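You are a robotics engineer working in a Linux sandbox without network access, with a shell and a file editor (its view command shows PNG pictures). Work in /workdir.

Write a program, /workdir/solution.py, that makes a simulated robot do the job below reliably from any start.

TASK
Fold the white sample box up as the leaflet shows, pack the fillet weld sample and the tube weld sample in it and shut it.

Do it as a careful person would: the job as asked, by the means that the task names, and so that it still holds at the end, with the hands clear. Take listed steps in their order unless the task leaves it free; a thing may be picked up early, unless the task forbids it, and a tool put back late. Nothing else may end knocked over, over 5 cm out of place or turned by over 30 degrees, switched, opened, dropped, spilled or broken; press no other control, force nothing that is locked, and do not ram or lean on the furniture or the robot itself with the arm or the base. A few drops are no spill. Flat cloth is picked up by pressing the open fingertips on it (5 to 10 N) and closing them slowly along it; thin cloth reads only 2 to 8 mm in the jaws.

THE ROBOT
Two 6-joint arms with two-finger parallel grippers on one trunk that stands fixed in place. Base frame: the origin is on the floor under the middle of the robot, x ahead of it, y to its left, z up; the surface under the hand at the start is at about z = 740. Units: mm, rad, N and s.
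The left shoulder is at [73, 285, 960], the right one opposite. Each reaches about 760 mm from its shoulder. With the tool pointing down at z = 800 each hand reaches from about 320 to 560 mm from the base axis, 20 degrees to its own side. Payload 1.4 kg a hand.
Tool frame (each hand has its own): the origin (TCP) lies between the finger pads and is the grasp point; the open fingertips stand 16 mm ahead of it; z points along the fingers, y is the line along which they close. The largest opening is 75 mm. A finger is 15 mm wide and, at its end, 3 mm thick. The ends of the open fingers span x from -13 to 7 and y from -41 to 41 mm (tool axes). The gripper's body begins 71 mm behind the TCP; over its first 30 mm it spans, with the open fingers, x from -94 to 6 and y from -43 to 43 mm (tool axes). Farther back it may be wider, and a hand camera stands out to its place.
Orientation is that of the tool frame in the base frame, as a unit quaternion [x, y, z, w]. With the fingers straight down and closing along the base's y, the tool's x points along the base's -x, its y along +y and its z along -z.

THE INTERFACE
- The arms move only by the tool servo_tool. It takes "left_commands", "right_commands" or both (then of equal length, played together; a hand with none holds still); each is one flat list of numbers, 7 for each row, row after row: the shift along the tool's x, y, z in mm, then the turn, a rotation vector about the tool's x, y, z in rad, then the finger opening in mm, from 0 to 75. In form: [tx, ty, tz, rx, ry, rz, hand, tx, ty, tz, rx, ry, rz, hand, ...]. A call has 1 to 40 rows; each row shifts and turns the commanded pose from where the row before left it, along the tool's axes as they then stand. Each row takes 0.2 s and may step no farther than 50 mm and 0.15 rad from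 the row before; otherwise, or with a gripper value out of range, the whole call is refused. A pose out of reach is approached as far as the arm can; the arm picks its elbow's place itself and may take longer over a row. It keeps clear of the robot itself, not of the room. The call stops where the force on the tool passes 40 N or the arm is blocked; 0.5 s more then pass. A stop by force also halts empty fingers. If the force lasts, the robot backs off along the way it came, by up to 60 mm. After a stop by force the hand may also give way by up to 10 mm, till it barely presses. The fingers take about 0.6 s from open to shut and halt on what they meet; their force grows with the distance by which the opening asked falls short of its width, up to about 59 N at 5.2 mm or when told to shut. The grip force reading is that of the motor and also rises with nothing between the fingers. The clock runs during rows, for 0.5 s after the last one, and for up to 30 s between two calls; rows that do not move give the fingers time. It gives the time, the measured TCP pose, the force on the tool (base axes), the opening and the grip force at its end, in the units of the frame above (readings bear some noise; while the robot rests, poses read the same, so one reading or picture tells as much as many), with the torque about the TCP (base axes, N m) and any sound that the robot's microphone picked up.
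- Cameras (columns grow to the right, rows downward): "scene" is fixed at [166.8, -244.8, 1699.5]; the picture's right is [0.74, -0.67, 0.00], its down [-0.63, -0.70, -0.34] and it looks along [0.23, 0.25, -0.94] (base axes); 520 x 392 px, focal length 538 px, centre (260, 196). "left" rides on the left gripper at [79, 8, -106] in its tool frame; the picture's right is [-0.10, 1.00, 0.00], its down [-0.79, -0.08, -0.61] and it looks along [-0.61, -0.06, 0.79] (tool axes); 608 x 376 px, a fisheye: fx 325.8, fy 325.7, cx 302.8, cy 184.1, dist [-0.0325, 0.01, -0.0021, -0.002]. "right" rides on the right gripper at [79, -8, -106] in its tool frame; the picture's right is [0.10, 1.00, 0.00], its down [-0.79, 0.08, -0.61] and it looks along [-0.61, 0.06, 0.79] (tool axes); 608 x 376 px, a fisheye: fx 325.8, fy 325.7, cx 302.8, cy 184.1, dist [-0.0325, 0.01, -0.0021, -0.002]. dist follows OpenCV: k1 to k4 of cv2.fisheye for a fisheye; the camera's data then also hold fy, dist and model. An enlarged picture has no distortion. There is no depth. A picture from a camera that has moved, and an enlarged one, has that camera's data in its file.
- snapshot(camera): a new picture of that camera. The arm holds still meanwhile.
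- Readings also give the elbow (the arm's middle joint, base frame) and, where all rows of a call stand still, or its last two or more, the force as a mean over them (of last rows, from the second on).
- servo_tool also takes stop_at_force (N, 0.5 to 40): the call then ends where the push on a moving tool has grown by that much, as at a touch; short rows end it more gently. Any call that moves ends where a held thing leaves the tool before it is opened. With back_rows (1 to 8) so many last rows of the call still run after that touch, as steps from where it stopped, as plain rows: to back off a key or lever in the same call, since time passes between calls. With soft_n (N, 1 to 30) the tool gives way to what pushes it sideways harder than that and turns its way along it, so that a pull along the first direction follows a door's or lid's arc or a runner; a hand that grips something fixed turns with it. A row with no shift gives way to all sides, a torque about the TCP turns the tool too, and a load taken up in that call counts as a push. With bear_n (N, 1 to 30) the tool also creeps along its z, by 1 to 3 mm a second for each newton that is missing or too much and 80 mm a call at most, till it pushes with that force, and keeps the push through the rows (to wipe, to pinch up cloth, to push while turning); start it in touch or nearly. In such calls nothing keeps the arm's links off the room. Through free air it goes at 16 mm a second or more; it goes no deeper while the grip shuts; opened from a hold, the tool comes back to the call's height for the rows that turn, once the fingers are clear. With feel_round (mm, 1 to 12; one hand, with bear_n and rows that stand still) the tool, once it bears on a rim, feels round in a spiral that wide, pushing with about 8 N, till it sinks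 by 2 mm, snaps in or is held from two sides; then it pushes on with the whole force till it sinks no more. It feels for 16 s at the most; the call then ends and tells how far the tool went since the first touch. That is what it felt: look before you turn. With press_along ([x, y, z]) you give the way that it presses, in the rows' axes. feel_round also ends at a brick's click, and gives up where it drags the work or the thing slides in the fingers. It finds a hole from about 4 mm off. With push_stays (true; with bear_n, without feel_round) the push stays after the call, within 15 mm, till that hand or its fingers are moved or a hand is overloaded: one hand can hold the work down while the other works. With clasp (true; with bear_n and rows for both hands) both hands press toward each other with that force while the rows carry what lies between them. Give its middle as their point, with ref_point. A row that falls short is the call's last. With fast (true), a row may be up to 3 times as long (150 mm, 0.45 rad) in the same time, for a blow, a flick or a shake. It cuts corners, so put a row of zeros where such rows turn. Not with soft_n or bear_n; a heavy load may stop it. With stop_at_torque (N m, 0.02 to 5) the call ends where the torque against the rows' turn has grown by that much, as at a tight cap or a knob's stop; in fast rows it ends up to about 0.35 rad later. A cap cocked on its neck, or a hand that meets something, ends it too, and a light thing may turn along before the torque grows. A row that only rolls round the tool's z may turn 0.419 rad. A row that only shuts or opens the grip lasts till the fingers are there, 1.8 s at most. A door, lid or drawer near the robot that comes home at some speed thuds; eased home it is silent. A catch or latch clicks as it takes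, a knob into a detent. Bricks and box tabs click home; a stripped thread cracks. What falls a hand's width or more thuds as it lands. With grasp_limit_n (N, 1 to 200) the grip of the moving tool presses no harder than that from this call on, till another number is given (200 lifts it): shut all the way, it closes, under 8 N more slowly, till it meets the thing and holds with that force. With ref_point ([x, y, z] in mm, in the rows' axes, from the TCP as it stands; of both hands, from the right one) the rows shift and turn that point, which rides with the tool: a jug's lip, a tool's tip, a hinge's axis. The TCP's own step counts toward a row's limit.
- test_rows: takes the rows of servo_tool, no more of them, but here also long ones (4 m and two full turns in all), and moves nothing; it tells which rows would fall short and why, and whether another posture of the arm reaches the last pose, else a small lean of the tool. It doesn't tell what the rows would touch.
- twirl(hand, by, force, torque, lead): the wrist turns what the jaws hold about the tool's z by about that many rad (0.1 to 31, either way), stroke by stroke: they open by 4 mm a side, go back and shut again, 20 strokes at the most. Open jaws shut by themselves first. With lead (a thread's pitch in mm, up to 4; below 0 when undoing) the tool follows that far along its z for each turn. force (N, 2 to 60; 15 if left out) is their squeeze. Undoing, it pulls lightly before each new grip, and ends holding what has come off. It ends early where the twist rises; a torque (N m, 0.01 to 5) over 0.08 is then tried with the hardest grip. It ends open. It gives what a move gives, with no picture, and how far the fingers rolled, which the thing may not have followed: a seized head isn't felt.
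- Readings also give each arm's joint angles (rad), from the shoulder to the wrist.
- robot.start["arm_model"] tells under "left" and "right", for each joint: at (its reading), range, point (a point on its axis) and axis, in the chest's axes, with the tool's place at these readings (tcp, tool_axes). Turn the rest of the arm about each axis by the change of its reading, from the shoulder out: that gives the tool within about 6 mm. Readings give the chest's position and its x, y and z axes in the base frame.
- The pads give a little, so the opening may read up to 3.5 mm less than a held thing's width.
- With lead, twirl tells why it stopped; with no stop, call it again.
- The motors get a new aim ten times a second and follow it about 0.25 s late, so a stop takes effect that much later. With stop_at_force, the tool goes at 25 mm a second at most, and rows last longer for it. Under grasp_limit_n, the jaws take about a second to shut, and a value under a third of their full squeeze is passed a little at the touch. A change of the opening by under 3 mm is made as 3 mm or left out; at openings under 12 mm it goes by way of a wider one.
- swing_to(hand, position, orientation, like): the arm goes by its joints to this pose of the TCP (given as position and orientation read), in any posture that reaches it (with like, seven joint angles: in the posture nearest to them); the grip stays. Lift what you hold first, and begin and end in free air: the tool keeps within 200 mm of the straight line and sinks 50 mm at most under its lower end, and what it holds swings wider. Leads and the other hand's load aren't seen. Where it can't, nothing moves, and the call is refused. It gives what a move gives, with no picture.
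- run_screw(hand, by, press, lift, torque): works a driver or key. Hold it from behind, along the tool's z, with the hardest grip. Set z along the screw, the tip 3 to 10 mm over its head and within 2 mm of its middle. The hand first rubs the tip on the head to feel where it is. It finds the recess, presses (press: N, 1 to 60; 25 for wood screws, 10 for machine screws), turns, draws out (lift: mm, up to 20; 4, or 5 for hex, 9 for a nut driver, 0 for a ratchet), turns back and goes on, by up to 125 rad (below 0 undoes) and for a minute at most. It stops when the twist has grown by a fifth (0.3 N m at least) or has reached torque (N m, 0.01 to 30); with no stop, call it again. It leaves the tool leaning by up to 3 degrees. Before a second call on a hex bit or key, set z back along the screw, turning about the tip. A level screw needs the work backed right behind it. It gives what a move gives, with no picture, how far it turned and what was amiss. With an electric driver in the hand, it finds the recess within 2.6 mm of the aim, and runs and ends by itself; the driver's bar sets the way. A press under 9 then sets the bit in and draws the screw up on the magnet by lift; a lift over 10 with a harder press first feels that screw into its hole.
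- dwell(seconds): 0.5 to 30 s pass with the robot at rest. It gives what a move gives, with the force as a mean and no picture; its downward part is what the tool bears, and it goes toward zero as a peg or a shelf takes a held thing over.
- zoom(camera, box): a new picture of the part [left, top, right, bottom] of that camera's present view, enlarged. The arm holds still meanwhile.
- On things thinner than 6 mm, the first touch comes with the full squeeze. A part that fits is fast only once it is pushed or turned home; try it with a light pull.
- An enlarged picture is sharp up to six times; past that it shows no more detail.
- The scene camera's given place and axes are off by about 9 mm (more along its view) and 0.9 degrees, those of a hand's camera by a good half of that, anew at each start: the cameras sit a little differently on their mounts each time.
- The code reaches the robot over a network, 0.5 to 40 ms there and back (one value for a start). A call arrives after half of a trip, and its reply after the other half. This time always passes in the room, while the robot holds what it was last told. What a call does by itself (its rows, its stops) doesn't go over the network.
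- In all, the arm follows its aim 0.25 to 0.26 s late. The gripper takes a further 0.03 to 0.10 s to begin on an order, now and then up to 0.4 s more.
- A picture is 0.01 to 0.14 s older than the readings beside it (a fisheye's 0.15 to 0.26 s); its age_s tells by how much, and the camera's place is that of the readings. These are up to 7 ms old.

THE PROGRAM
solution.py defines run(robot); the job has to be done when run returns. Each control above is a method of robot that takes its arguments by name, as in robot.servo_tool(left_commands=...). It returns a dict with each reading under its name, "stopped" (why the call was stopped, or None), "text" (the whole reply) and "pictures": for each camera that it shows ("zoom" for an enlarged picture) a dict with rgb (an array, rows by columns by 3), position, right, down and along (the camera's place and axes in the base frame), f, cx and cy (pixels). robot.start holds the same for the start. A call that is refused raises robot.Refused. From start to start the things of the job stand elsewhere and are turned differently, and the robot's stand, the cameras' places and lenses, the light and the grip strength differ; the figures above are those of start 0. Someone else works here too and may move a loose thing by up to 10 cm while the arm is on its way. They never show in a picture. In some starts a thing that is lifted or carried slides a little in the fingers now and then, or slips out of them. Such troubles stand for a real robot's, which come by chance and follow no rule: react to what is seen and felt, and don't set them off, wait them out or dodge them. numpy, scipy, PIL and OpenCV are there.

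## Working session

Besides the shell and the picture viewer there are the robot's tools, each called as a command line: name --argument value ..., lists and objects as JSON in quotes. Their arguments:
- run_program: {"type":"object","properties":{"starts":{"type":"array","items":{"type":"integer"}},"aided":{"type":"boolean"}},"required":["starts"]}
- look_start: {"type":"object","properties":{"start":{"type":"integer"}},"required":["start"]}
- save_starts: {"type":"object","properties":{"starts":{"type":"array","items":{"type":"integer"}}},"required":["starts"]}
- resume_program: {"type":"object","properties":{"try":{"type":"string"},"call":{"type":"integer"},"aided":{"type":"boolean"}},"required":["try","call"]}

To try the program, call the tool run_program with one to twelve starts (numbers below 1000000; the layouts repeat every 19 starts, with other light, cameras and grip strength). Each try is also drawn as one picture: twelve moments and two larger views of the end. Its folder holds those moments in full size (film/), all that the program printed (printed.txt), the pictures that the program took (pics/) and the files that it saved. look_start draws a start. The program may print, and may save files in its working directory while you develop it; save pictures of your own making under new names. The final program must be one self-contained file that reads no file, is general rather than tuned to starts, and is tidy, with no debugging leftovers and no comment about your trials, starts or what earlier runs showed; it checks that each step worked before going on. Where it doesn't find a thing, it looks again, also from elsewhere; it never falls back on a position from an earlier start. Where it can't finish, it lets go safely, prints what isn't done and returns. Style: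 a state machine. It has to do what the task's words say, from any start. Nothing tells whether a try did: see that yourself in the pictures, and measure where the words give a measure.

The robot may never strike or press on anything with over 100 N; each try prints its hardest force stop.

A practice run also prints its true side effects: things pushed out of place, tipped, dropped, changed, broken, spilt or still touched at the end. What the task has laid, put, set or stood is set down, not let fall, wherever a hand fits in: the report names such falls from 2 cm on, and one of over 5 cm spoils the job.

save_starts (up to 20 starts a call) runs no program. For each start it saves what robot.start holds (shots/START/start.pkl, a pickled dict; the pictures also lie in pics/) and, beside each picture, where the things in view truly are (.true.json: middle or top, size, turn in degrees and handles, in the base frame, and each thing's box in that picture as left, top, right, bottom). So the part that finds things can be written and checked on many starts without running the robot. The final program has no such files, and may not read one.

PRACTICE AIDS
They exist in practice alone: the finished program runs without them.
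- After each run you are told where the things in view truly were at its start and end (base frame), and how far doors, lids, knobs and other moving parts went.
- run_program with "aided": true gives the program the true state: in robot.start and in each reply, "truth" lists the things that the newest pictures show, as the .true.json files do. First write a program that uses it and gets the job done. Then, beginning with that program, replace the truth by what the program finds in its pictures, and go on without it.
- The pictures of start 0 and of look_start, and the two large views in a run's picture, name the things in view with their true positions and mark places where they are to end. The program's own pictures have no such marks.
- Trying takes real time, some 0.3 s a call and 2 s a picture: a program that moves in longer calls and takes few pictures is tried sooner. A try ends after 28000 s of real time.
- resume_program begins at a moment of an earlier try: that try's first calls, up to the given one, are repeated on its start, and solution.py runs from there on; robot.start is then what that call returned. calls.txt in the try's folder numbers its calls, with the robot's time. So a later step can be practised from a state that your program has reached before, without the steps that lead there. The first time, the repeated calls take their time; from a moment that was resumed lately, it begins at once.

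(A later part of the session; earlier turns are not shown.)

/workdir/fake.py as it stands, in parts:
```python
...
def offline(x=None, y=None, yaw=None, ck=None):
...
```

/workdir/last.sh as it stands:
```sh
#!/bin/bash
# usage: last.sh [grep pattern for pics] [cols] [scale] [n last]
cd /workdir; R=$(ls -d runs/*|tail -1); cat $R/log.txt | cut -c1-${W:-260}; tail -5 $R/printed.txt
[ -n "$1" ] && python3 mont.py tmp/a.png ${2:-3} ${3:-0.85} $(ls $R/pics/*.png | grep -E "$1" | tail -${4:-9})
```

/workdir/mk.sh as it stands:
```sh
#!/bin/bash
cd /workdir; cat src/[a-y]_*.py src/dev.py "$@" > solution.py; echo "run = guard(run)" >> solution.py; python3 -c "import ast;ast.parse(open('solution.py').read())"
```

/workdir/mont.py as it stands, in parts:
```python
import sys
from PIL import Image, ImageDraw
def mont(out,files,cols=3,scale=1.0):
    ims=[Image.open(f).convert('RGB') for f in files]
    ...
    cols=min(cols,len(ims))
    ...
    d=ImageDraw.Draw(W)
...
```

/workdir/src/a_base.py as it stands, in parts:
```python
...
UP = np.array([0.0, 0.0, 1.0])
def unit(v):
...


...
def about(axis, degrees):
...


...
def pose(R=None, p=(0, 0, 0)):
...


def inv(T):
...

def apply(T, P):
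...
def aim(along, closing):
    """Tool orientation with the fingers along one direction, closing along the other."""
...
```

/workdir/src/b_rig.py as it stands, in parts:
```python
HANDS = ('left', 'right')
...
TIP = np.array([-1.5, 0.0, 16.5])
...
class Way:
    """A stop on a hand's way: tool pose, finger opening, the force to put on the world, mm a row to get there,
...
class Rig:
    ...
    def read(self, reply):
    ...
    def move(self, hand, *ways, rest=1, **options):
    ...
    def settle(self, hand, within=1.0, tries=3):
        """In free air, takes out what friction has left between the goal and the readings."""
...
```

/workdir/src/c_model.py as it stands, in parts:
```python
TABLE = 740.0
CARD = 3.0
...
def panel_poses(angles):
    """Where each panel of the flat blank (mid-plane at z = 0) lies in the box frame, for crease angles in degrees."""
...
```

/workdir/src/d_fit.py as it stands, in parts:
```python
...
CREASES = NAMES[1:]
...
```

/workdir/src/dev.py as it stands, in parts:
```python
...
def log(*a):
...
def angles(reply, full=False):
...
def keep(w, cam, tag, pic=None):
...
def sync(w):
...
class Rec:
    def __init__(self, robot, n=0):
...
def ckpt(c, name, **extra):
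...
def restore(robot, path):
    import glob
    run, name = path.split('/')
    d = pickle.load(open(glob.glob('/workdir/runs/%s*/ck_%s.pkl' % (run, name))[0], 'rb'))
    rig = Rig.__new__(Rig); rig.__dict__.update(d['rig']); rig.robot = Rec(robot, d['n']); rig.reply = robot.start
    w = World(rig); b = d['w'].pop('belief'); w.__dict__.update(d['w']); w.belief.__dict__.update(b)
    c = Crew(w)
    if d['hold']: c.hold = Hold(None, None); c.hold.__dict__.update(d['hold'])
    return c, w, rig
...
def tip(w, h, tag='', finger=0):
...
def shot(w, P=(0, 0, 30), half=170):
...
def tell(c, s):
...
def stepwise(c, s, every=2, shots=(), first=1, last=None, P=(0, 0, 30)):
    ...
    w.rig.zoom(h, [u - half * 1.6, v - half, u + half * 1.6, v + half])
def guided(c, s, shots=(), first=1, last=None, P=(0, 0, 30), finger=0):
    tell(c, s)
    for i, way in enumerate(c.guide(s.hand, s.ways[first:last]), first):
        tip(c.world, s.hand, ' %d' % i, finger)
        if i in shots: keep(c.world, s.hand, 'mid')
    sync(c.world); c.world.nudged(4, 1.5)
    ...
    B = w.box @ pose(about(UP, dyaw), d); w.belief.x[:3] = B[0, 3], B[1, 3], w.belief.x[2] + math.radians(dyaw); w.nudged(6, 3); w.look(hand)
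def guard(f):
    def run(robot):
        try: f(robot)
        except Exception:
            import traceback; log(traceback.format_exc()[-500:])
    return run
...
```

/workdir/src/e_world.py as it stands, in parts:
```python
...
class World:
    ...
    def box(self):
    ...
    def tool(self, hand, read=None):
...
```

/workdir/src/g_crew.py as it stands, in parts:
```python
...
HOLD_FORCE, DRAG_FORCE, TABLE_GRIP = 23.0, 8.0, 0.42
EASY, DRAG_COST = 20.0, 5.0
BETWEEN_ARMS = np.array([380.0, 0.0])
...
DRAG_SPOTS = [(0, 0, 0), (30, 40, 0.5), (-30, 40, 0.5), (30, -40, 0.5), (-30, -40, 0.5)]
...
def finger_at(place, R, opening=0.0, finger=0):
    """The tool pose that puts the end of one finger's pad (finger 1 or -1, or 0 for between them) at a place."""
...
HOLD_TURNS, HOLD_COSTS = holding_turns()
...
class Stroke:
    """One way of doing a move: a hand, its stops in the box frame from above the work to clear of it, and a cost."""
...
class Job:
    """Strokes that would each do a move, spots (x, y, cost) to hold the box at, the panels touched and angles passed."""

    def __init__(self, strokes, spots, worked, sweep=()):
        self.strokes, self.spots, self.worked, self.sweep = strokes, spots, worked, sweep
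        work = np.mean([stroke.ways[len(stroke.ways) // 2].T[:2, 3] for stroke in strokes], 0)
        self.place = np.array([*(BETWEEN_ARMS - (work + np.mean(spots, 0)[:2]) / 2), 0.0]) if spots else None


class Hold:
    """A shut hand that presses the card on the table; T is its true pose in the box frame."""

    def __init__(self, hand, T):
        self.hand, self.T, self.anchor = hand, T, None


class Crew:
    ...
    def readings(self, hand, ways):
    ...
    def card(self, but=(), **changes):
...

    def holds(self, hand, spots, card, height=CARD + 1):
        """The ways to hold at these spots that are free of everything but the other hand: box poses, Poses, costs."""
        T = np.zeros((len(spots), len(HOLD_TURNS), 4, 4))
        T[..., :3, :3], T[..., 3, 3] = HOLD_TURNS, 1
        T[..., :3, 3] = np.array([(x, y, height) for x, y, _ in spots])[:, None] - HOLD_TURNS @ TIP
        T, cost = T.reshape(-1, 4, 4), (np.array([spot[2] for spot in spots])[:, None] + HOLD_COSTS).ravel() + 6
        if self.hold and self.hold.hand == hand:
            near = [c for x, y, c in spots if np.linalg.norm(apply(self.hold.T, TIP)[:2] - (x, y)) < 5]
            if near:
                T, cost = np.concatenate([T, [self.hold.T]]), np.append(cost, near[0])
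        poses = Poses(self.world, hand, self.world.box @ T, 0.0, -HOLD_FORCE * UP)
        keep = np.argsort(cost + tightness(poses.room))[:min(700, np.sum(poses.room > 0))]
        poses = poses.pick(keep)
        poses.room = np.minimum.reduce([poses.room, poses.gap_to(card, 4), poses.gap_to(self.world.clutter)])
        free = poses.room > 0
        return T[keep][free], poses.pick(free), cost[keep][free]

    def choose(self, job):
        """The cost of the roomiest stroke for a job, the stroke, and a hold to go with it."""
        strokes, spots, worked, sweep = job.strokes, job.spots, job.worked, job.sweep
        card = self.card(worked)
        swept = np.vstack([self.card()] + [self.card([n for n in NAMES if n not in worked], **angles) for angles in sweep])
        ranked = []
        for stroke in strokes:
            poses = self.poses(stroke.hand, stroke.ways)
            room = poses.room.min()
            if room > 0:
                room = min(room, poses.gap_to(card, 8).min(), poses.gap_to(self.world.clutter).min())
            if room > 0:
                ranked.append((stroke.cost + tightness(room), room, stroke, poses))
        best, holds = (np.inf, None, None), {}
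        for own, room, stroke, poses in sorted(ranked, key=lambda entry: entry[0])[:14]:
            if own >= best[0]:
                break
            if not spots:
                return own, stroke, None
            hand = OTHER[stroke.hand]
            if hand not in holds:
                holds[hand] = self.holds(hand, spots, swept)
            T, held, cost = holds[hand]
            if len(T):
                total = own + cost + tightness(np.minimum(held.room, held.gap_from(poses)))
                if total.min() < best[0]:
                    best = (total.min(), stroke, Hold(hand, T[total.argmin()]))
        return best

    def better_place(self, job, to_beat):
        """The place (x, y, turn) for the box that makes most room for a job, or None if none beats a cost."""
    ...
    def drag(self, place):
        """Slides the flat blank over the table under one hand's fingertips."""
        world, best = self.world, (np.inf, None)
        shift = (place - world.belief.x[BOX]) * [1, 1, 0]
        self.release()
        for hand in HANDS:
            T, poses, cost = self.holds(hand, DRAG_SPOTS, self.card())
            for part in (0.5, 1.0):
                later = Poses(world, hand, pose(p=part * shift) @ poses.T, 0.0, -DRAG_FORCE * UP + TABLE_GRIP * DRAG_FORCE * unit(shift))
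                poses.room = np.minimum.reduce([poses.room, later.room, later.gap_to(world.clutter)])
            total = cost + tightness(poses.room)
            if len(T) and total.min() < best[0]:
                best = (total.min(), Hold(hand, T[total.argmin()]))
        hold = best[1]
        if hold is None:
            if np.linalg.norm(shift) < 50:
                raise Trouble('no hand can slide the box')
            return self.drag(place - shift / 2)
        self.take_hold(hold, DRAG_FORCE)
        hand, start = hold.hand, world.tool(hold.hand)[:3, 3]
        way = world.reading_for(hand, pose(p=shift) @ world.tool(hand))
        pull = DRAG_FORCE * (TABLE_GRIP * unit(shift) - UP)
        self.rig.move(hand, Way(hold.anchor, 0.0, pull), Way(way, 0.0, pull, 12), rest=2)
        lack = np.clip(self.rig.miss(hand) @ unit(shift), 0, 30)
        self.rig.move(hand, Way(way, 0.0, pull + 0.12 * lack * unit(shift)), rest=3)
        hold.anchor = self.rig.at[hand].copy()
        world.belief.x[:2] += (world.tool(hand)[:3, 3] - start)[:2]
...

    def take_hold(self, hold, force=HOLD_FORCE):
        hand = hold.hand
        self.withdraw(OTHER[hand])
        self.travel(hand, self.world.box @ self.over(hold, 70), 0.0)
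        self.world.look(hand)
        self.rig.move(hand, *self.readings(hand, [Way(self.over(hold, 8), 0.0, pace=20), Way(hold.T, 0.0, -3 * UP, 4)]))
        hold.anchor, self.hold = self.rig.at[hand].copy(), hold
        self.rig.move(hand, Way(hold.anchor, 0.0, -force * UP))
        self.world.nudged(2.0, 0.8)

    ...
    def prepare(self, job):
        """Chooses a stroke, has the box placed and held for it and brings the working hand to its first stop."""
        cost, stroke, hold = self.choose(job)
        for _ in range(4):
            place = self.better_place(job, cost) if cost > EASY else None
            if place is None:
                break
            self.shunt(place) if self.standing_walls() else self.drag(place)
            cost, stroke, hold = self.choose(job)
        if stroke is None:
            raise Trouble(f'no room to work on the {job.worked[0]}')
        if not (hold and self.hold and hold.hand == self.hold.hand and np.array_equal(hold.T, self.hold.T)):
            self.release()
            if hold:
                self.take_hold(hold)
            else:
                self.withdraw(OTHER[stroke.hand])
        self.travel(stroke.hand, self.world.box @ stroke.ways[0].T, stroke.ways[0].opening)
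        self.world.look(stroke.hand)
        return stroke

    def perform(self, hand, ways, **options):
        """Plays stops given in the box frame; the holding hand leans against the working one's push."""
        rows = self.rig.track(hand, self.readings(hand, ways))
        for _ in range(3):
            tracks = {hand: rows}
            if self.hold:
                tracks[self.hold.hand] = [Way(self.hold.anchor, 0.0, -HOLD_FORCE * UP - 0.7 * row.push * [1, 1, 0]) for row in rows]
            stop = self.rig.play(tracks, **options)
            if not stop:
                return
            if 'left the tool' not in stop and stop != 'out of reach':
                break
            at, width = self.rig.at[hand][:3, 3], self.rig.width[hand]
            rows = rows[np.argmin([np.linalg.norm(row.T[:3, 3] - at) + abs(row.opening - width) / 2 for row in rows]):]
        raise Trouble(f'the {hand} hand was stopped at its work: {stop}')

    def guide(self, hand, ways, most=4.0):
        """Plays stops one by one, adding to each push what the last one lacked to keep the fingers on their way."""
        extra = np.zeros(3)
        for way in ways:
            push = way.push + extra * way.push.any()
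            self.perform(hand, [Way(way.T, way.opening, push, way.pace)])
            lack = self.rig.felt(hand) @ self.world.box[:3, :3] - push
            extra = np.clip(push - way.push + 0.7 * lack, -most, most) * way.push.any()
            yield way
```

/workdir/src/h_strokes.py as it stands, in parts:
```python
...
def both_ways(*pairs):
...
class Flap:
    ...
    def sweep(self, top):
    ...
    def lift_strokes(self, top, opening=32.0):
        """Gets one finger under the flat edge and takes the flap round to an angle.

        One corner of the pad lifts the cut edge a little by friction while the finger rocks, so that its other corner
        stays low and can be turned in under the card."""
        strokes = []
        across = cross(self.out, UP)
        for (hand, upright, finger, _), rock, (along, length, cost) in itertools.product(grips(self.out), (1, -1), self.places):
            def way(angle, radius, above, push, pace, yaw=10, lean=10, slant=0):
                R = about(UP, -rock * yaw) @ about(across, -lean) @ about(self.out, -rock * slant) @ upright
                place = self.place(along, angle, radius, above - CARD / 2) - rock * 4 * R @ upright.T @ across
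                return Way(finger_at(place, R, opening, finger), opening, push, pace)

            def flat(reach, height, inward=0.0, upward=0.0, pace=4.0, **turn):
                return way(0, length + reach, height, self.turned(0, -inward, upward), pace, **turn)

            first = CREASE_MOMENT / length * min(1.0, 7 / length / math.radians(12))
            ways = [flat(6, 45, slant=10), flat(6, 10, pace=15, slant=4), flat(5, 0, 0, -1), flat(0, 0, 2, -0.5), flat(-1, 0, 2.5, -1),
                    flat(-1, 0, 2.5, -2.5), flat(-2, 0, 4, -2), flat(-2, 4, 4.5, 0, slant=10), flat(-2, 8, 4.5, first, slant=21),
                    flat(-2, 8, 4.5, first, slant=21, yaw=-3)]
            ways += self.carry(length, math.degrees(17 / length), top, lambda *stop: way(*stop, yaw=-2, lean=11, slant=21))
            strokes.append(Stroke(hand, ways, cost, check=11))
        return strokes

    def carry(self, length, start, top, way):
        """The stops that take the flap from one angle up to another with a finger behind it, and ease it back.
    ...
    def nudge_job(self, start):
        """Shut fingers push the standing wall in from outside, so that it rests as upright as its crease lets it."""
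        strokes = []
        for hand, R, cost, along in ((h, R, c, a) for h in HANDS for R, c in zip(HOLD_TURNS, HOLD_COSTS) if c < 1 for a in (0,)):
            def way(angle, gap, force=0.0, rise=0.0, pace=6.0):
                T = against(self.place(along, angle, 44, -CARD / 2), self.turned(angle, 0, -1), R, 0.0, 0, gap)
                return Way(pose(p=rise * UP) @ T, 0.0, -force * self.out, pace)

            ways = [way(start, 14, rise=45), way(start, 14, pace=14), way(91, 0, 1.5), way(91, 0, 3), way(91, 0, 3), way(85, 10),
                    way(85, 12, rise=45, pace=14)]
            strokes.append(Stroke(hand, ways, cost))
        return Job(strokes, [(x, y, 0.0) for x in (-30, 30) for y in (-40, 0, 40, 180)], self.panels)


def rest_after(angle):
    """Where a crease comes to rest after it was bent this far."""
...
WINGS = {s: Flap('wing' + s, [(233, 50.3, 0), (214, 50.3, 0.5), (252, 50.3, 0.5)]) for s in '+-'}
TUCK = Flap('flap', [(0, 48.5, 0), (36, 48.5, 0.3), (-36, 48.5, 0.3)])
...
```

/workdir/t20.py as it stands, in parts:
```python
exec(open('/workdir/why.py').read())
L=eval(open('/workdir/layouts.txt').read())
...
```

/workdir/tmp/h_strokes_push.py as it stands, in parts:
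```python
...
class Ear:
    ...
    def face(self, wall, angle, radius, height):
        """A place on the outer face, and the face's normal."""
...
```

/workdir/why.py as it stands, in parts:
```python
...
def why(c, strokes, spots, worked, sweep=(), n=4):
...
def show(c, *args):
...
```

```bash
cd /workdir; W=200 ./last.sh | head -14; cat runs/054_start1/calls.txt | sed -n 1,400p | grep -n "^34[4-9]" | cut -c1-900; grep "look" runs/053_start1/log.txt | tail -12
```

```text
SHUNT [ 400. -105.  -15.]
  RESEED, share 0.55
  look 336 right  share 0.56 seen 194 moved [0.  0.1 0.7] boxerr [ 0.1  0.4 -0.1]
  RESEED, share 0.47
  look 340 right  share 0.48 seen 195 moved [0.2 0.1 0.1] boxerr [-0.   0.1 -0.1]
  -> S+=89 S-=89 be+=78 be-=78 fe+=90 fe-=90 F=90 T=89 I=91 w+=90 box=393,-104,741,-14,0
  look 342 right  share 0.73 seen 212 moved [ 0.4 -0.8 -0.3] boxerr [-0.3  0.3  0.1]
  look 346 left  share 0.91 seen 126 moved [-0.5 -0.3  0.4] boxerr [ 0.7 -0.2 -0.1]
stroke left z[  2   0 -10] x[  2 -10   0] hold [ 15. 185.] z[  2   3 -10] felt [ -1.  -1. -20.]
 4 l tip [-115.5  259.9    3.4] w 32 miss [ 9 -2  0] felt [ 5 -1 -8] | box=393,-104,742,-14,0
 8 l tip [-64.7 263.7  28.3] w 32 miss [-39  -5 -20] felt [ 1 -1 -1] | 
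 12 l tip [-55.9 258.1  47.8] w 32 miss [-32  -3 -15] felt [-1  0  0] | 
 16 l tip [-14.6 262.7  48.8] w 32 miss [-32  -7 -10] felt [0 0 0] | 
 20 l tip [-16.1 265.2   8.1] w 32 miss [-6 -9  4] felt [ 0 -1 -2] | 
344:344 862.7 s servo_tool
345:345 866.3 s servo_tool
346:346 866.3 s snapshot
347:347 868.9 s servo_tool
348:348 870.8 s servo_tool
349:349 873.4 s servo_tool
  look 298 right  share 0.41 seen 347 moved [0.8 0.2 0. ] boxerr [-0.3 -0.1 -0.1]
  look 310 right  share 0.44 seen 323 moved [-0.1 -0.1 -0.4] boxerr [-0.2 -0.2 -0.1]
  look 315 right  share 0.41 seen 183 moved [-0.2  0.1  0.6] boxerr [-0.1 -0.5 -0.3]
  look 319 right  share 0.51 seen 187 moved [-0.3 -0.1  0.6] boxerr [-0.5 -0.2  0.1]
  look 321 right  share 0.82 seen 197 moved [-0.2 -0.2 -0.3] boxerr [-0.6 -0.4  0.1]
  look 325 left  share 0.90 seen 191 moved [ 0.8 -0.8  0.4] boxerr [-0.6  0.3  0.3]
  look 336 right  share 0.55 seen 195 moved [ 0.  -0.   0.7] boxerr [-0.   0.4 -0.1]
  look 340 right  share 0.48 seen 197 moved [-0.  -0.2  0.1] boxerr [0.1 0.4 0.1]
  look 342 right  share 0.70 seen 207 moved [ 0.2 -0.5 -0.1] boxerr [-0.3  0.5  0.2]
  look 346 left  share 0.90 seen 128 moved [-0.3 -0.4  0.4] boxerr [0.6 0.3 0.1]
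  look 357 right  share 0.83 seen 249 moved [-0.4 -0.8  0.3] boxerr [ 4.1 -4.3  0.5]
  look 361 left  share 0.73 seen 204 moved [-0.  -1.1 -0.1] boxerr [ 2.9 -1.   0. ]
```

```bash
cd /workdir; python3 - <<'E'
import re
s=open('src/h_strokes.py').read()
old=s[s.index("            ways = [flat(6, 45, slant=10)"):s.index("            ways += self.carry(")]
new='''            ways = [flat(6, 45, slant=10), flat(4.5, 7, pace=15, slant=4), flat(4.5, 0, 0, -1), flat(-1, 0, 3, -0.7),
                    flat(-1, 0, 2.5, -2.5), flat(-2, 0, 4, -2), flat(-2, 4, 4.5, 0, slant=10), flat(-2, 8, 4.5, first, slant=21),
                    flat(-2, 8, 4.5, first, slant=21, yaw=-3)]
'''
s=s.replace(old,new).replace("strokes.append(Stroke(hand, ways, cost, check=11))","strokes.append(Stroke(hand, ways, cost))")
open('src/h_strokes.py','w').write(s)
s=open('src/g_crew.py').read()
s=s.replace('''    def guide(self''','''    def lack(self, hand, way):
        """How far the fingertips are from a stop, in the box frame."""
        return apply(way.T, TIP) - apply(inv(self.world.box) @ self.world.tool(hand), TIP)

    def creep(self, hand, way, within=2.5):
        """Slides the fingertips over the table to a stop by force alone: a command far ahead of them would dig them in."""
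        heading = unit(way.push * [1, 1, 0])
        for extra in np.arange(0, 3, 0.6):
            short = max(0.0, self.lack(hand, way) @ heading - 1.5)
            self.perform(hand, [Way(pose(p=-short * heading) @ way.T, way.opening, way.push + extra * (heading + 0.3 * UP), way.pace)])
            if self.lack(hand, way) @ heading < within:
                return True
        return False

    def guide(self''')
open('src/g_crew.py','w').write(s)
s=open('src/dev.py').read()
s+='''def lift(c, job, every=4):
    w = c.world
    for k in range(3):
        s = c.prepare(job); h = s.hand; tell(c, s)
        c.perform(h, s.ways[1:2]); c.rig.settle(h); tip(w, h, ' near'); c.perform(h, s.ways[2:3]); tip(w, h, ' down')
        ok = c.creep(h, s.ways[3]); tip(w, h, ' creep %s' % ok)
        c.perform(h, s.ways[4:10]); tip(w, h, ' walk'); lack = c.lack(h, s.ways[9]); log('  lack', lack)
        if np.linalg.norm(lack) < 14:
            stepwise(c, s, every, first=10); return
        c.perform(h, [Way(pose(p=(0, 0, 40)) @ s.ways[9].T, 32.0, pace=14)]); s.cost += 3
'''
open('src/dev.py','w').write(s)
E
cat > exp12.py <<'E'


def run(robot):
    c, w, rig = restore(robot, '053/wing+'); sync(w)
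    for sg, f in list(WINGS.items())[1:]:
        k = 1 if sg == '+' else -1
        lift(c, Job(f.lift_strokes(166), [(-k * x, y, (50 - x) / 30) for x in (15, 40) for y in (185, 215, 250, 280)], f.panels, f.sweep(162)), 8); ckpt(c, 'wing' + sg)
    lift(c, Job(TUCK.lift_strokes(166), [(x, y, 0) for x in (-35, 0, 35) for y in (180, 195)], TUCK.panels, TUCK.sweep(162)), 8); ckpt(c, 'flap'); shot(w, (0, 150, 30), 220)
E
./mk.sh exp12.py
```

```text
(no output)
```

resume_program --try "053_start1" --call 332 --aided true

```text
start 1: the program ran to its end; ended at 915 s after 39 calls; force stops 0; side effects: sample box lid is still touched; picture: runs/055_start1/film.png
truly, at the start (base frame, mm): white sample box middle [375.0, 14.0, 741.0], turned 35.0 degrees; fillet weld sample middle [452.0, -250.0, 749.0], turned 143.0 degrees; white sample box inside top [374.0, 16.0, 743.0], turned 35.0 degrees; tube weld sample middle [317.0, -239.0, 751.0], turned -115.0 degrees; white sample box left back ear middle [227.0, 41.0, 741.0], turned to 0.0 degrees (shut 90.0, open 0.0); white sample box back wall middle [311.0, 105.0, 741.0], turned to -0.0 degrees (shut 90.0, open 0.0); white sample box left side middle [289.0, -47.0, 741.0], turned to -0.0 degrees (shut 90.0, open 0.0); white sample box left lid wing middle [171.0, 139.0, 741.0], turned to 0.0 degrees (shut 90.0, open 0.0); white sample box lid middle [249.0, 191.0, 741.0], turned to 0.0 degrees (shut 90.0, open 0.0); white sample box right back ear middle [398.0, 163.0, 741.0], turned to 0.0 degrees (shut 90.0, open 0.0); white sample box left front ear middle [351.0, -134.0, 741.0], turned to -0.0 degrees (shut 90.0, open 0.0); white sample box right side middle [461.0, 76.0, 741.0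], turned to -0.0 degrees (shut 90.0, open 0.0); white sample box front wall middle [439.0, -76.0, 741.0], turned to -0.0 degrees (shut 90.0, open 0.0); white sample box right lid wing middle [324.0, 248.0, 741.0], turned to 0.0 degrees (shut 90.0, open 0.0); white sample box wall top middle [458.0, -102.0, 741.0], turned to -0.0 degrees (shut 90.0, open 0.0); white sample box inner wall middle [476.0, -128.0, 741.0], turned to -0.0 degrees (shut 90.0, open 0.0)
truly, at the end (base frame, mm): white sample box middle [390.0, -104.0, 741.0], turned -15.0 degrees; fillet weld sample middle [386.0, -112.0, 752.0], turned 165.0 degrees; white sample box inside top [390.0, -102.0, 743.0], turned -15.0 degrees; tube weld sample middle [395.0, -66.0, 754.0], turned 165.0 degrees; white sample box lid middle [446.0, 105.0, 741.0], turned to 0.0 degrees (shut 90.0, open 0.0); white sample box back wall middle [419.0, 3.0, 741.0], turned to -0.0 degrees (shut 90.0, open 0.0); white sample box right lid wing middle [516.0, 90.0, 764.0], turned to 89.9 degrees (shut 90.0, open 0.0); white sample box lid flap middle [466.0, 180.0, 766.0], turned to 88.2 degrees (shut 90.0, open 0.0); white sample box left back ear middle [365.0, -10.0, 771.0], turned to 77.6 degrees (shut 90.0, open 0.0); white sample box right back ear middle [458.0, -35.0, 771.0], turned to 77.6 degrees (shut 90.0, open 0.0); white sample box left lid wing middle [357.0, 132.0, 750.0], turned to 22.4 degrees (shut 90.0, open 0.0); white sample box left side middle [316.0, -84.0, 771.0], turned to 89.2 degrees (shut 90.0, open 0.0); white sample box right side middle [464.0, -124.0, 771.0], turned to 89.1 degrees (shut 90.0, open 0.0); white sample box inner wall middle [370.0, -176.0, 771.0], turned to 90.7 degrees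 (shut 90.0, open 0.0); white sample box wall top middle [369.0, -180.0, 800.0], turned to 88.6 degrees (shut 90.0, open 0.0); white sample box front wall middle [369.0, -183.0, 771.0], turned to 89.5 degrees (shut 90.0, open 0.0)
truly, parts that move: white sample box left back ear turns from 90 (shut) to 0 (open) degrees: 0 at the start, 0 to 77.6 on the way, 77.6 at the end; white sample box back wall turns from 90 (shut) to 0 (open) degrees: -0 at the start, -0 to -0 on the way, -0 at the end; white sample box left side turns from 90 (shut) to 0 (open) degrees: -0 at the start, -0 to 89.2 on the way, 89.2 at the end; white sample box left lid wing turns from 90 (shut) to 0 (open) degrees: 0 at the start, 0 to 22.4 on the way, 22.4 at the end; white sample box lid turns from 90 (shut) to 0 (open) degrees: 0 at the start, 0 to 0.1 on the way, 0 at the end; white sample box right back ear turns from 90 (shut) to 0 (open) degrees: 0 at the start, 0 to 77.6 on the way, 77.6 at the end; white sample box left front ear turns from 90 (shut) to 0 (open) degrees: -0 at the start, -0 to -0 on the way, -0 at the end; white sample box right side turns from 90 (shut) to 0 (open) degrees: -0 at the start, -0 to 90.5 on the way, 89.1 at the end
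```

```bash
cd /workdir; W=200 ./last.sh "right|left|zoom" 3 0.6 6 | grep -v "  look"
```

```text
SHUNT [ 400. -105.  -15.]
  RESEED, share 0.31
  -> S+=89 S-=89 be+=78 be-=78 fe+=90 F=90 T=89 I=91 w+=90 box=391,-103,741,-14,0
stroke left z[  2   0 -10] x[  2 -10   0] hold [ 15. 185.] z[  2   3 -10] felt [ -1.  -1. -20.]
 near l tip [-110.   258.8    9.7] w 32 miss [-2  0  0] felt [0 0 0] | box=391,-103,742,-14,0
 down l tip [-112.5  259.8    3.5] w 32 miss [ 0 -1 -1] felt [ 1 -1 -5] | 
 creep True l tip [-107.8  260.2    4.3] w 32 miss [-3 -1 -2] felt [ 4 -1 -3] | 
 walk l tip [-104.1  257.4    9.5] w 32 miss [ 2 -2  4] felt [4 0 4] | w-=6
  lack [ 2.2 -2.2  4.2]
stroke left z[  2   0 -10] x[  2 -10   0] hold [ 15. 185.] z[  2   3 -10] felt [ -4.  -0. -19.]
 17 l tip [-98.6 256.5  11.7] w 33 miss [63 -2 20] felt [11 -2 -4] | w-=18 box=390,-104,741,-15,0
 25 l tip [-61.3 256.4  93.8] w 32 miss [ 1 -1  2] felt [-1  0  2] | w-=22
CKPT wing- call 355 S+=89 S-=89 be+=78 be-=78 w+=90 w-=22
stroke left z[  0  -2 -10] x[-10   2   0] hold [  0. 180.] z[  0   3 -10] felt [ -0.  -1. -22.]
 near l tip [-42.3 330.7   9.1] w 32 miss [0 0 0] felt [0 0 2] | 
 down l tip [-43.2 331.5   4. ] w 32 miss [ 1  0 -1] felt [0 0 1] | 
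 creep True l tip [-42.8 326.7   4.3] w 32 miss [ 0  3 -1] felt [ 0 -2  0] | 
 walk l tip [-38.2 323.6  16.5] w 32 miss [-1 -3 -3] felt [ 1 -5  0] | fl=14
  lack [-0.9 -2.5 -2.8]
stroke left z[  0  -2 -10] x[-10   2   0] hold [  0. 180.] z[  0   3 -10] felt [  0.   2. -20.]
 17 l tip [-42.  242.5  26.6] w 32 miss [ 3 12  2] felt [-1 -1 -1] | fl=154
 25 l tip [-42.3 280.3  94.3] w 32 miss [3 1 0] felt [-1  0  1] | fl=88
CKPT flap call 370 S+=89 S-=89 be+=78 be-=78 F=90 T=89 I=91 w+=90 w-=22 fl=88
```

```bash
cd /workdir; cat > exp12.py <<'E'


def run(robot):
    c, w, rig = restore(robot, '053/wing+'); sync(w)
    for sg, f in list(WINGS.items())[1:]:
        k = 1 if sg == '+' else -1
        lift(c, Job(f.lift_strokes(166), [(-k * x, y, (50 - x) / 30) for x in (15, 40) for y in (185, 215, 250, 280)], f.panels, f.sweep(162)), 1); ckpt(c, 'wing' + sg)
E
./mk.sh exp12.py
```

```text
(no output)
```

resume_program --try "053_start1" --call 332 --aided true

```text
start 1: the program ran to its end; ended at 899 s after 37 calls; force stops 0; side effects: sample box lid is still touched; picture: runs/056_start1/film.png
truly, at the start (base frame, mm): white sample box middle [375.0, 14.0, 741.0], turned 35.0 degrees; fillet weld sample middle [452.0, -250.0, 749.0], turned 143.0 degrees; white sample box inside top [374.0, 16.0, 743.0], turned 35.0 degrees; tube weld sample middle [317.0, -239.0, 751.0], turned -115.0 degrees; white sample box left back ear middle [227.0, 41.0, 741.0], turned to 0.0 degrees (shut 90.0, open 0.0); white sample box back wall middle [311.0, 105.0, 741.0], turned to -0.0 degrees (shut 90.0, open 0.0); white sample box left side middle [289.0, -47.0, 741.0], turned to -0.0 degrees (shut 90.0, open 0.0); white sample box left lid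 wing middle [171.0, 139.0, 741.0], turned to 0.0 degrees (shut 90.0, open 0.0); white sample box lid middle [249.0, 191.0, 741.0], turned to 0.0 degrees (shut 90.0, open 0.0); white sample box right back ear middle [398.0, 163.0, 741.0], turned to 0.0 degrees (shut 90.0, open 0.0); white sample box left front ear middle [351.0, -134.0, 741.0], turned to -0.0 degrees (shut 90.0, open 0.0); white sample box right side middle [461.0, 76.0, 741.0], turned to -0.0 degrees (shut 90.0, open 0.0); white sample box front wall middle [439.0, -76.0, 741.0], turned to -0.0 degrees (shut 90.0, open 0.0); white sample box right lid wing middle [324.0, 248.0, 741.0], turned to 0.0 degrees (shut 90.0, open 0.0); white sample box wall top middle [458.0, -102.0, 741.0], turned to -0.0 degrees (shut 90.0, open 0.0); white sample box inner wall middle [476.0, -128.0, 741.0], turned to -0.0 degrees (shut 90.0, open 0.0)
truly, at the end (base frame, mm): white sample box middle [391.0, -103.0, 741.0], turned -14.0 degrees; fillet weld sample middle [388.0, -112.0, 752.0], turned 167.0 degrees; tube weld sample middle [396.0, -65.0, 754.0], turned 166.0 degrees; white sample box lid middle [443.0, 107.0, 741.0], turned to 0.0 degrees (shut 90.0, open 0.0); white sample box back wall middle [418.0, 5.0, 741.0], turned to -0.0 degrees (shut 90.0, open 0.0); white sample box right lid wing middle [514.0, 93.0, 764.0], turned to 89.9 degrees (shut 90.0, open 0.0); white sample box left lid wing middle [374.0, 128.0, 764.0], turned to 90.3 degrees (shut 90.0, open 0.0); white sample box right back ear middle [458.0, -32.0, 771.0], turned to 77.6 degrees (shut 90.0, open 0.0); white sample box left back ear middle [365.0, -9.0, 771.0], turned to 77.6 degrees (shut 90.0, open 0.0); white sample box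 lid flap middle [467.0, 205.0, 742.0], turned to 0.1 degrees (shut 90.0, open 0.0); white sample box right side middle [466.0, -121.0, 771.0], turned to 89.1 degrees (shut 90.0, open 0.0); leaflet middle [710.0, 13.0, 873.0], turned -97.0 degrees; small ball finial middle [416.0, 570.0, 760.0], turned -90.0 degrees; large ball finial middle [346.0, 570.0, 766.0], turned -90.0 degrees
truly, parts that move: white sample box left back ear turns from 90 (shut) to 0 (open) degrees: 0 at the start, 0 to 77.6 on the way, 77.6 at the end; white sample box back wall turns from 90 (shut) to 0 (open) degrees: -0 at the start, -0 to -0 on the way, -0 at the end; white sample box left side turns from 90 (shut) to 0 (open) degrees: -0 at the start, -0 to 89.2 on the way, 89.2 at the end; white sample box left lid wing turns from 90 (shut) to 0 (open) degrees: 0 at the start, 0 to 172 on the way, 90.3 at the end; white sample box lid turns from 90 (shut) to 0 (open) degrees: 0 at the start, 0 to 0.1 on the way, 0 at the end; white sample box right back ear turns from 90 (shut) to 0 (open) degrees: 0 at the start, 0 to 77.6 on the way, 77.6 at the end; white sample box left front ear turns from 90 (shut) to 0 (open) degrees: -0 at the start, -0 to -0 on the way, -0 at the end; white sample box right side turns from 90 (shut) to 0 (open) degrees: -0 at the start, -0 to 90.4 on the way, 89.1 at the end
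```

```bash
cd /workdir; W=200 ./last.sh | grep -v "  look"
```

```text
SHUNT [ 400. -105.  -15.]
  RESEED, share 0.49
  -> S+=89 S-=89 be+=78 be-=78 fe+=90 F=90 T=89 I=91 w+=90 box=392,-103,741,-14,0
stroke left z[  2   0 -10] x[  2 -10   0] hold [ 15. 185.] z[  2   3 -10] felt [ -1.  -1. -19.]
 near l tip [-111.3  258.1    9.8] w 32 miss [-1  1  0] felt [ 1 -1 -2] | box=392,-103,742,-14,0
 down l tip [-113.   258.5    3.4] w 32 miss [ 1  0 -1] felt [ 2 -1 -5] | 
 creep True l tip [-107.7  258.9    5.1] w 32 miss [-4  0 -2] felt [ 4 -1 -3] | box=391,-103,742,-14,0
 walk l tip [-103.8  255.9   11.5] w 32 miss [ 2 -1  2] felt [5 0 4] | w-=8
  lack [ 1.8 -0.7  2.2]
stroke left z[  2   0 -10] x[  2 -10   0] hold [ 15. 185.] z[  2   3 -10] felt [ -4.  -0. -20.]
 10 l tip [-102.1  254.9   20.7] w 32 miss [5 0 4] felt [4 1 4] | w-=18
 11 l tip [-97.7 254.6  30.7] w 32 miss [8 1 3] felt [5 0 2] | w-=31
 12 l tip [-90.8 254.1  40. ] w 32 miss [10  1  1] felt [ 6 -1  1] | w-=45
 13 l tip [-58.8 254.4  53. ] w 32 miss [-10   1  -9] felt [ 5 -1 -2] | w-=89
 14 l tip [-42.7 254.4  51. ] w 32 miss [-15   1  -8] felt [4 0 0] | w-=110
 15 l tip [-33.3 255.1  46.6] w 32 miss [-15   0  -7] felt [ 3  1 -1] | w-=123 box=391,-103,741,-14,0
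 16 l tip [-25.4 256.3  40.8] w 32 miss [-15  -1  -6] felt [ 3  0 -2] | w-=136
 17 l tip [-18.8 256.5  32. ] w 32 miss [-14  -1  -3] felt [ 2  1 -2] | w-=149
 18 l tip [-15.  257.2  23.3] w 32 miss [-11  -2  -1] felt [ 1  1 -3] | w-=161
 19 l tip [-12.9 256.9  14.1] w 32 miss [-9 -1 -1] felt [ 1  0 -4] | w-=172
 20 l tip [-16.2 257.4  27.2] w 32 miss [-11  -2  -4] felt [ 1  0 -1] | w-=157
 21 l tip [-22.5 257.2  37.1] w 32 miss [-13  -2  -5] felt [ 1  0 -1] | w-=142
 22 l tip [-38.2 255.7  41.6] w 32 miss [-8  0 -3] felt [0 0 0] | w-=122
 23 l tip [-56.  254.2  45.5] w 32 miss [-4  1 -2] felt [0 1 1] | w-=94
 24 l tip [-56.2 254.   64.1] w 32 miss [-4  1 -3] felt [0 0 1] | w-=90
 25 l tip [-56.7 254.1  99.6] w 32 miss [-4  1 -3] felt [0 0 0] | 
CKPT wing- call 369 S+=89 S-=89 be+=78 be-=78 w+=90 w-=90
```

```bash
cd /workdir
python3 - <<'E'
s=open('src/g_crew.py').read()
s=s[:s.index("    def guide(self")]+'''    def guide(self, hand, ways, within=6.0, most=5.0):
        """Plays stops one by one, pushing harder toward each till the fingertips are there; returns what the last one lacks."""
        extra = np.zeros(3)
        for way in ways:
            for _ in range(3):
                self.perform(hand, [Way(way.T, way.opening, way.push + extra, way.pace, way.point)])
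                lack = self.lack(hand, way)
                extra = np.clip(extra + lack * GUIDE_GAIN, -most, most)
                if np.linalg.norm(lack) < within:
                    break
        return lack
'''
s=s.replace("EASY, DRAG_COST = 20.0, 5.0","GUIDE_GAIN = np.array([0.12, 0.12, 0.35])  # N / mm\nEASY, DRAG_COST = 20.0, 5.0")
s=s.replace('''    def __init__(self, strokes, spots, worked, sweep=()):
        self.strokes, self.spots, self.worked, self.sweep = strokes, spots, worked, sweep
''','''    def __init__(self, strokes, spots, worked, sweep=(), height=CARD + 1, force=HOLD_FORCE):
        self.strokes, self.spots, self.worked, self.sweep, self.height, self.force = strokes, spots, worked, sweep, height, force
''')
s=s.replace('''    def __init__(self, hand, T):
        self.hand, self.T, self.anchor = hand, T, None
''','''    def __init__(self, hand, T, force):
        self.hand, self.T, self.force, self.anchor = hand, T, force, None
''')
s=s.replace("def holds(self, hand, spots, card, height=CARD + 1):","def holds(self, hand, spots, card, height, force):")
s=s.replace("0.0, -HOLD_FORCE * UP)\n        keep","0.0, -force * UP)\n        keep")
s=s.replace("holds[hand] = self.holds(hand, spots, swept)","holds[hand] = self.holds(hand, spots, swept[swept[:, 2] > TABLE + job.height + 2], job.height, job.force)")
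s=s.replace("Hold(hand, T[total.argmin()]))\n        return best","Hold(hand, T[total.argmin()], job.force))\n        return best")
s=s.replace("self.holds(hand, DRAG_SPOTS, self.card())","self.holds(hand, DRAG_SPOTS, self.card(), CARD + 1, DRAG_FORCE)")
s=s.replace("best = (total.min(), Hold(hand, T[total.argmin()]))","best = (total.min(), Hold(hand, T[total.argmin()], DRAG_FORCE))")
s=s.replace("self.take_hold(hold, DRAG_FORCE)","self.take_hold(hold)").replace("def take_hold(self, hold, force=HOLD_FORCE):","def take_hold(self, hold):")
s=s.replace("Way(hold.anchor, 0.0, -force * UP))","Way(hold.anchor, 0.0, -hold.force * UP))").replace("-HOLD_FORCE * UP - 0.7","-self.hold.force * UP - 0.7")
open('src/g_crew.py','w').write(s)
s=open('src/dev.py').read()
s=s.replace("c.hold = Hold(None, None); c.hold","c.hold = Hold(None, None, 23.0); c.hold")
s=s.replace("            stepwise(c, s, every, first=10); return","            log('  guide', c.guide(h, s.ways[10:13])); tip(w, h, ' guided'); stepwise(c, s, every, first=13); return")
s=s[:s.index("def guided(")]+s[s.index("def guard(f)"):]
open('src/dev.py','w').write(s)
s=open('fake.py').read(); open('fake.py','w').write(s.replace("Hold(None, None)","Hold(None, None, 23.0)"))
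E
cat >> src/h_strokes.py <<'E'


RIM, RIM_FORCE = 62.0, 9.0
RIM_SPOTS = [(x, -78.0, abs(x) / 40) for x in (0, 30, -30)]
LID_PANELS = ['back', 'lid', 'wing+', 'wing-', 'flap']


def raise_job(start, flap, top=50.0):
    """The fingers pinch the standing flap and lift the lid by it, so that the lid stays high enough to get under."""
    strokes = []
    for hand, finger, along, (slant, cost) in itertools.product(HANDS, (1, -1), (0, 35, -35), both_ways((14, 0.5), (28, 2.0), (42, 5.0))):
        def way(back, opening, strength=0.0, height=26.0, pace=14.0):
            T = panel_poses({'back': back, 'flap': flap})['flap']
            grip = finger_at(np.array([along, 293 + height, 0.0]), about(UP, slant) @ aim([0, -1, 0], finger * UP))
            return Way(T @ grip, opening, strength * about([1, 0, 0], back) @ UP, pace)

        rest = rest_after(top)
        ways = [way(start, 34, height=85), way(start, 34), way(start, 0, pace=6)]
        ways += [way(a, 0, 1.2) for a in np.linspace(start, top, 5)[1:]] + [way(a, 0) for a in np.linspace(top, rest, 3)[1:]]
        strokes.append(Stroke(hand, ways + [way(rest, 30, pace=8), way(rest, 30, height=85)], cost + abs(along) / 35))
    return Job(strokes, RIM_SPOTS, LID_PANELS, [{'back': top}], RIM, RIM_FORCE)


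def on_lid(back, lid, radius, gap=0.0):
    """A place on the lid's outer face, so far from its crease, and the direction into that face."""
    T = panel_poses({'back': back, 'lid': lid})['lid']
    return apply(T, [0, 139.8 + radius, -CARD / 2 - gap]), T[:3, 2]


def close_job(start):
    """Shut fingers get under the raised lid and take it over the box."""
    strokes = []
    for hand, (R, cost) in itertools.product(HANDS, zip(HOLD_TURNS, HOLD_COSTS)):
        if R[1, 2] < -0.45:
            def way(back, lid, radius, force, gap=2.0, shift=(0, 0, 0), pace=18.0):
                place, inward = on_lid(back, lid, radius, gap)
                return Way(finger_at(place + shift, R), 0.0, force * inward, pace)

            ways = [way(start, 0, 150, 0, 22, (0, 30, 70)), way(start, 0, 150, 0, 22, (0, 30, 0)), way(start, 0, 140, 0, 14)]
            ways += [way(a, 0, 132, 1.0) for a in np.linspace(start + 8, 82, 5)]
            ways += [way(84, a, 124, 1.5) for a in (14, 28, 42, 56)]
            ways += [way(84, a, 124, 1.5, pace=8) for a in (68, 76, 82, 88)] + [way(90, 90, 124, 5.0, pace=4)]
            strokes.append(Stroke(hand, ways, cost))
    return Job(strokes, RIM_SPOTS, LID_PANELS, [{'back': 84, 'lid': a} for a in (30, 56)], RIM, RIM_FORCE)
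E
cat > t21.py <<'E'
exec(open('/workdir/why.py').read())
c,w,rig=offline(ck='056/wing-'); c.hold=None; w.belief.x[3+CREASES.index('flap')]=90
for job,b in ((raise_job(0,90),0),(close_job(21),21)):
    w.belief.x[3+CREASES.index('back')]=b
    cost=show(c,job)[0]; t=time.time(); p=c.better_place(job,cost); print(p if p is None else p*[1,1,57.3], '%.0fs'%(time.time()-t))
    if p is not None: w.belief.x[:3]=p; show(c,job)
E
python3 t21.py
```

```text
8 l z[ 5  0 -9] x[-9  0 -5] hold [  0. -78.] z[  0   0 -10] x[-5  9  0] 0.9s
None 1s
11 l z[ 3 -5 -8] x[-10  -1  -3] hold [ 30. -78.] z[-3  5 -8] x[-4  7  5] 1.2s
None 2s
```

```bash
cd /workdir; cat > exp13.py <<'E'


def run(robot):
    c, w, rig = restore(robot, '056/wing-'); sync(w)
    lift(c, Job(TUCK.lift_strokes(168), [(x, y, 0) for x in (-35, 0, 35) for y in (180, 195)], TUCK.panels, TUCK.sweep(162)), 8); ckpt(c, 'flap')
    stepwise(c, c.prepare(raise_job(0, w.angles['flap'])), 3); ckpt(c, 'raised'); shot(w, (0, 100, 60), 220)
    s = c.prepare(close_job(w.angles['back']))
    stepwise(c, s, 2, last=12); shot(w, (0, 0, 60), 160)
    hold, c.hold = c.hold, None
    rig.move(hold.hand, Way(hold.anchor, 0.0), *c.readings(hold.hand, [Way(pose(p=(0, -10, 8)) @ hold.T, 0.0, pace=4), Way(pose(p=(0, -70, 30)) @ hold.T, 75.0, pace=14)])); tip(w, hold.hand, 'left')
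    keep(w, hold.hand, 'mid'); ckpt(c, 'half')
    for i in range(12, len(s.ways)):
        c.perform(s.hand, s.ways[i:i + 1]); tip(w, s.hand, ' %d' % i); keep(w, hold.hand, 'mid')
    shot(w, (0, 0, 60), 130); ckpt(c, 'down')
E
./mk.sh exp13.py
```

```text
(no output)
```

resume_program --try "056_start1" --call 369 --aided true

```text
start 1: the program ran to its end; ended at 923 s after 13 calls; force stops 0; side effects: sample box lid is still touched; picture: runs/057_start1/film.png
truly, at the start (base frame, mm): white sample box middle [375.0, 14.0, 741.0], turned 35.0 degrees; fillet weld sample middle [452.0, -250.0, 749.0], turned 143.0 degrees; white sample box inside top [374.0, 16.0, 743.0], turned 35.0 degrees; tube weld sample middle [317.0, -239.0, 751.0], turned -115.0 degrees; white sample box left back ear middle [227.0, 41.0, 741.0], turned to 0.0 degrees (shut 90.0, open 0.0); white sample box back wall middle [311.0, 105.0, 741.0], turned to -0.0 degrees (shut 90.0, open 0.0); white sample box left side middle [289.0, -47.0, 741.0], turned to -0.0 degrees (shut 90.0, open 0.0); white sample box left lid wing middle [171.0, 139.0, 741.0], turned to 0.0 degrees (shut 90.0, open 0.0); white sample box lid middle [249.0, 191.0, 741.0], turned to 0.0 degrees (shut 90.0, open 0.0); white sample box right back ear middle [398.0, 163.0, 741.0], turned to 0.0 degrees (shut 90.0, open 0.0); white sample box left front ear middle [351.0, -134.0, 741.0], turned to -0.0 degrees (shut 90.0, open 0.0); white sample box right side middle [461.0, 76.0, 741.0], turned to -0.0 degrees (shut 90.0, open 0.0); white sample box front wall middle [439.0, -76.0, 741.0], turned to -0.0 degrees (shut 90.0, open 0.0); white sample box right lid wing middle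 [324.0, 248.0, 741.0], turned to 0.0 degrees (shut 90.0, open 0.0); white sample box wall top middle [458.0, -102.0, 741.0], turned to -0.0 degrees (shut 90.0, open 0.0); white sample box inner wall middle [476.0, -128.0, 741.0], turned to -0.0 degrees (shut 90.0, open 0.0)
truly, at the end (base frame, mm): white sample box middle [391.0, -103.0, 741.0], turned -14.0 degrees; fillet weld sample middle [388.0, -111.0, 752.0], turned 167.0 degrees; white sample box inside top [392.0, -101.0, 743.0], turned -14.0 degrees; tube weld sample middle [396.0, -65.0, 754.0], turned 166.0 degrees; white sample box lid flap middle [467.0, 205.0, 742.0], turned to 0.0 degrees (shut 90.0, open 0.0); white sample box left lid wing middle [374.0, 128.0, 764.0], turned to 90.3 degrees (shut 90.0, open 0.0); white sample box lid middle [443.0, 107.0, 741.0], turned to 0.0 degrees (shut 90.0, open 0.0); white sample box back wall middle [418.0, 5.0, 741.0], turned to -0.0 degrees (shut 90.0, open 0.0); white sample box left back ear middle [365.0, -9.0, 771.0], turned to 77.6 degrees (shut 90.0, open 0.0); white sample box right lid wing middle [514.0, 93.0, 764.0], turned to 89.9 degrees (shut 90.0, open 0.0); white sample box right back ear middle [458.0, -32.0, 771.0], turned to 77.6 degrees (shut 90.0, open 0.0); white sample box left side middle [317.0, -85.0, 771.0], turned to 89.2 degrees (shut 90.0, open 0.0); white sample box right side middle [466.0, -121.0, 771.0], turned to 89.1 degrees (shut 90.0, open 0.0); white sample box inner wall middle [374.0, -175.0, 771.0], turned to 90.7 degrees (shut 90.0, open 0.0); white sample box left front ear middle [327.0, -168.0, 771.0], turned to 89.6 degrees (shut 90.0, open 0.0); white sample box wall top middle [373.0, -179.0, 800.0],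 turned to 88.6 degrees (shut 90.0, open 0.0)
truly, parts that move: white sample box left back ear turns from 90 (shut) to 0 (open) degrees: 0 at the start, 0 to 77.6 on the way, 77.6 at the end; white sample box back wall turns from 90 (shut) to 0 (open) degrees: -0 at the start, -0 to -0 on the way, -0 at the end; white sample box left side turns from 90 (shut) to 0 (open) degrees: -0 at the start, -0 to 89.2 on the way, 89.2 at the end; white sample box left lid wing turns from 90 (shut) to 0 (open) degrees: 0 at the start, 0 to 172 on the way, 90.3 at the end; white sample box lid turns from 90 (shut) to 0 (open) degrees: 0 at the start, 0 to 0.1 on the way, 0 at the end; white sample box right back ear turns from 90 (shut) to 0 (open) degrees: 0 at the start, 0 to 77.6 on the way, 77.6 at the end; white sample box left front ear turns from 90 (shut) to 0 (open) degrees: -0 at the start, -0 to 89.6 on the way, 89.6 at the end; white sample box right side turns from 90 (shut) to 0 (open) degrees: -0 at the start, -0 to 90.4 on the way, 89.1 at the end
```

```bash
cd /workdir; W=200 ./last.sh "right|left|zoom" 3 0.7 9 | grep -v "  look"
```

```text
   !! call 375 servo_tool stopped in row 9 (right hand): the arm was blocked (hand on something outside); the commanded pose is now the measured one :: stopped in row 9 (right hand): the arm was block
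stroke left z[  0  -2 -10] x[-10   2   0] hold [-35. 195.] z[ 0  5 -8] felt [0. 0. 0.]
 near l tip [ 28.5 331.1   7.8] w 32 miss [1 0 2] felt [0 0 0] | S+=89 S-=89 be+=78 be-=78 fe-=90 T=89 I=91 w+=90 w-=90 box=391,-103,742,-14,0
   !! call 382 servo_tool stopped in row 3 (right hand): the arm was blocked (hand on something outside); the commanded pose is now the measured one :: stopped in row 3 (right hand): the arm was block
c.perform(h, s.ways[1:2]); c.rig.settle(h); tip(w, h, ' near'); c.perform(h, s.ways[2:3]); tip(w, h, ' down')
                                                                    ~~~~~~~~~^^^^^^^^^^^^^^^^
  File "solution.py", line 1270, in perform
    raise Trouble(f'the {hand} hand was stopped at its work: {stop}')
<run_path>.Trouble: the left hand was stopped at its work: stopped in row 3 (right hand): the arm was blocked (hand on something outside); the commanded pose is now the measured one
```

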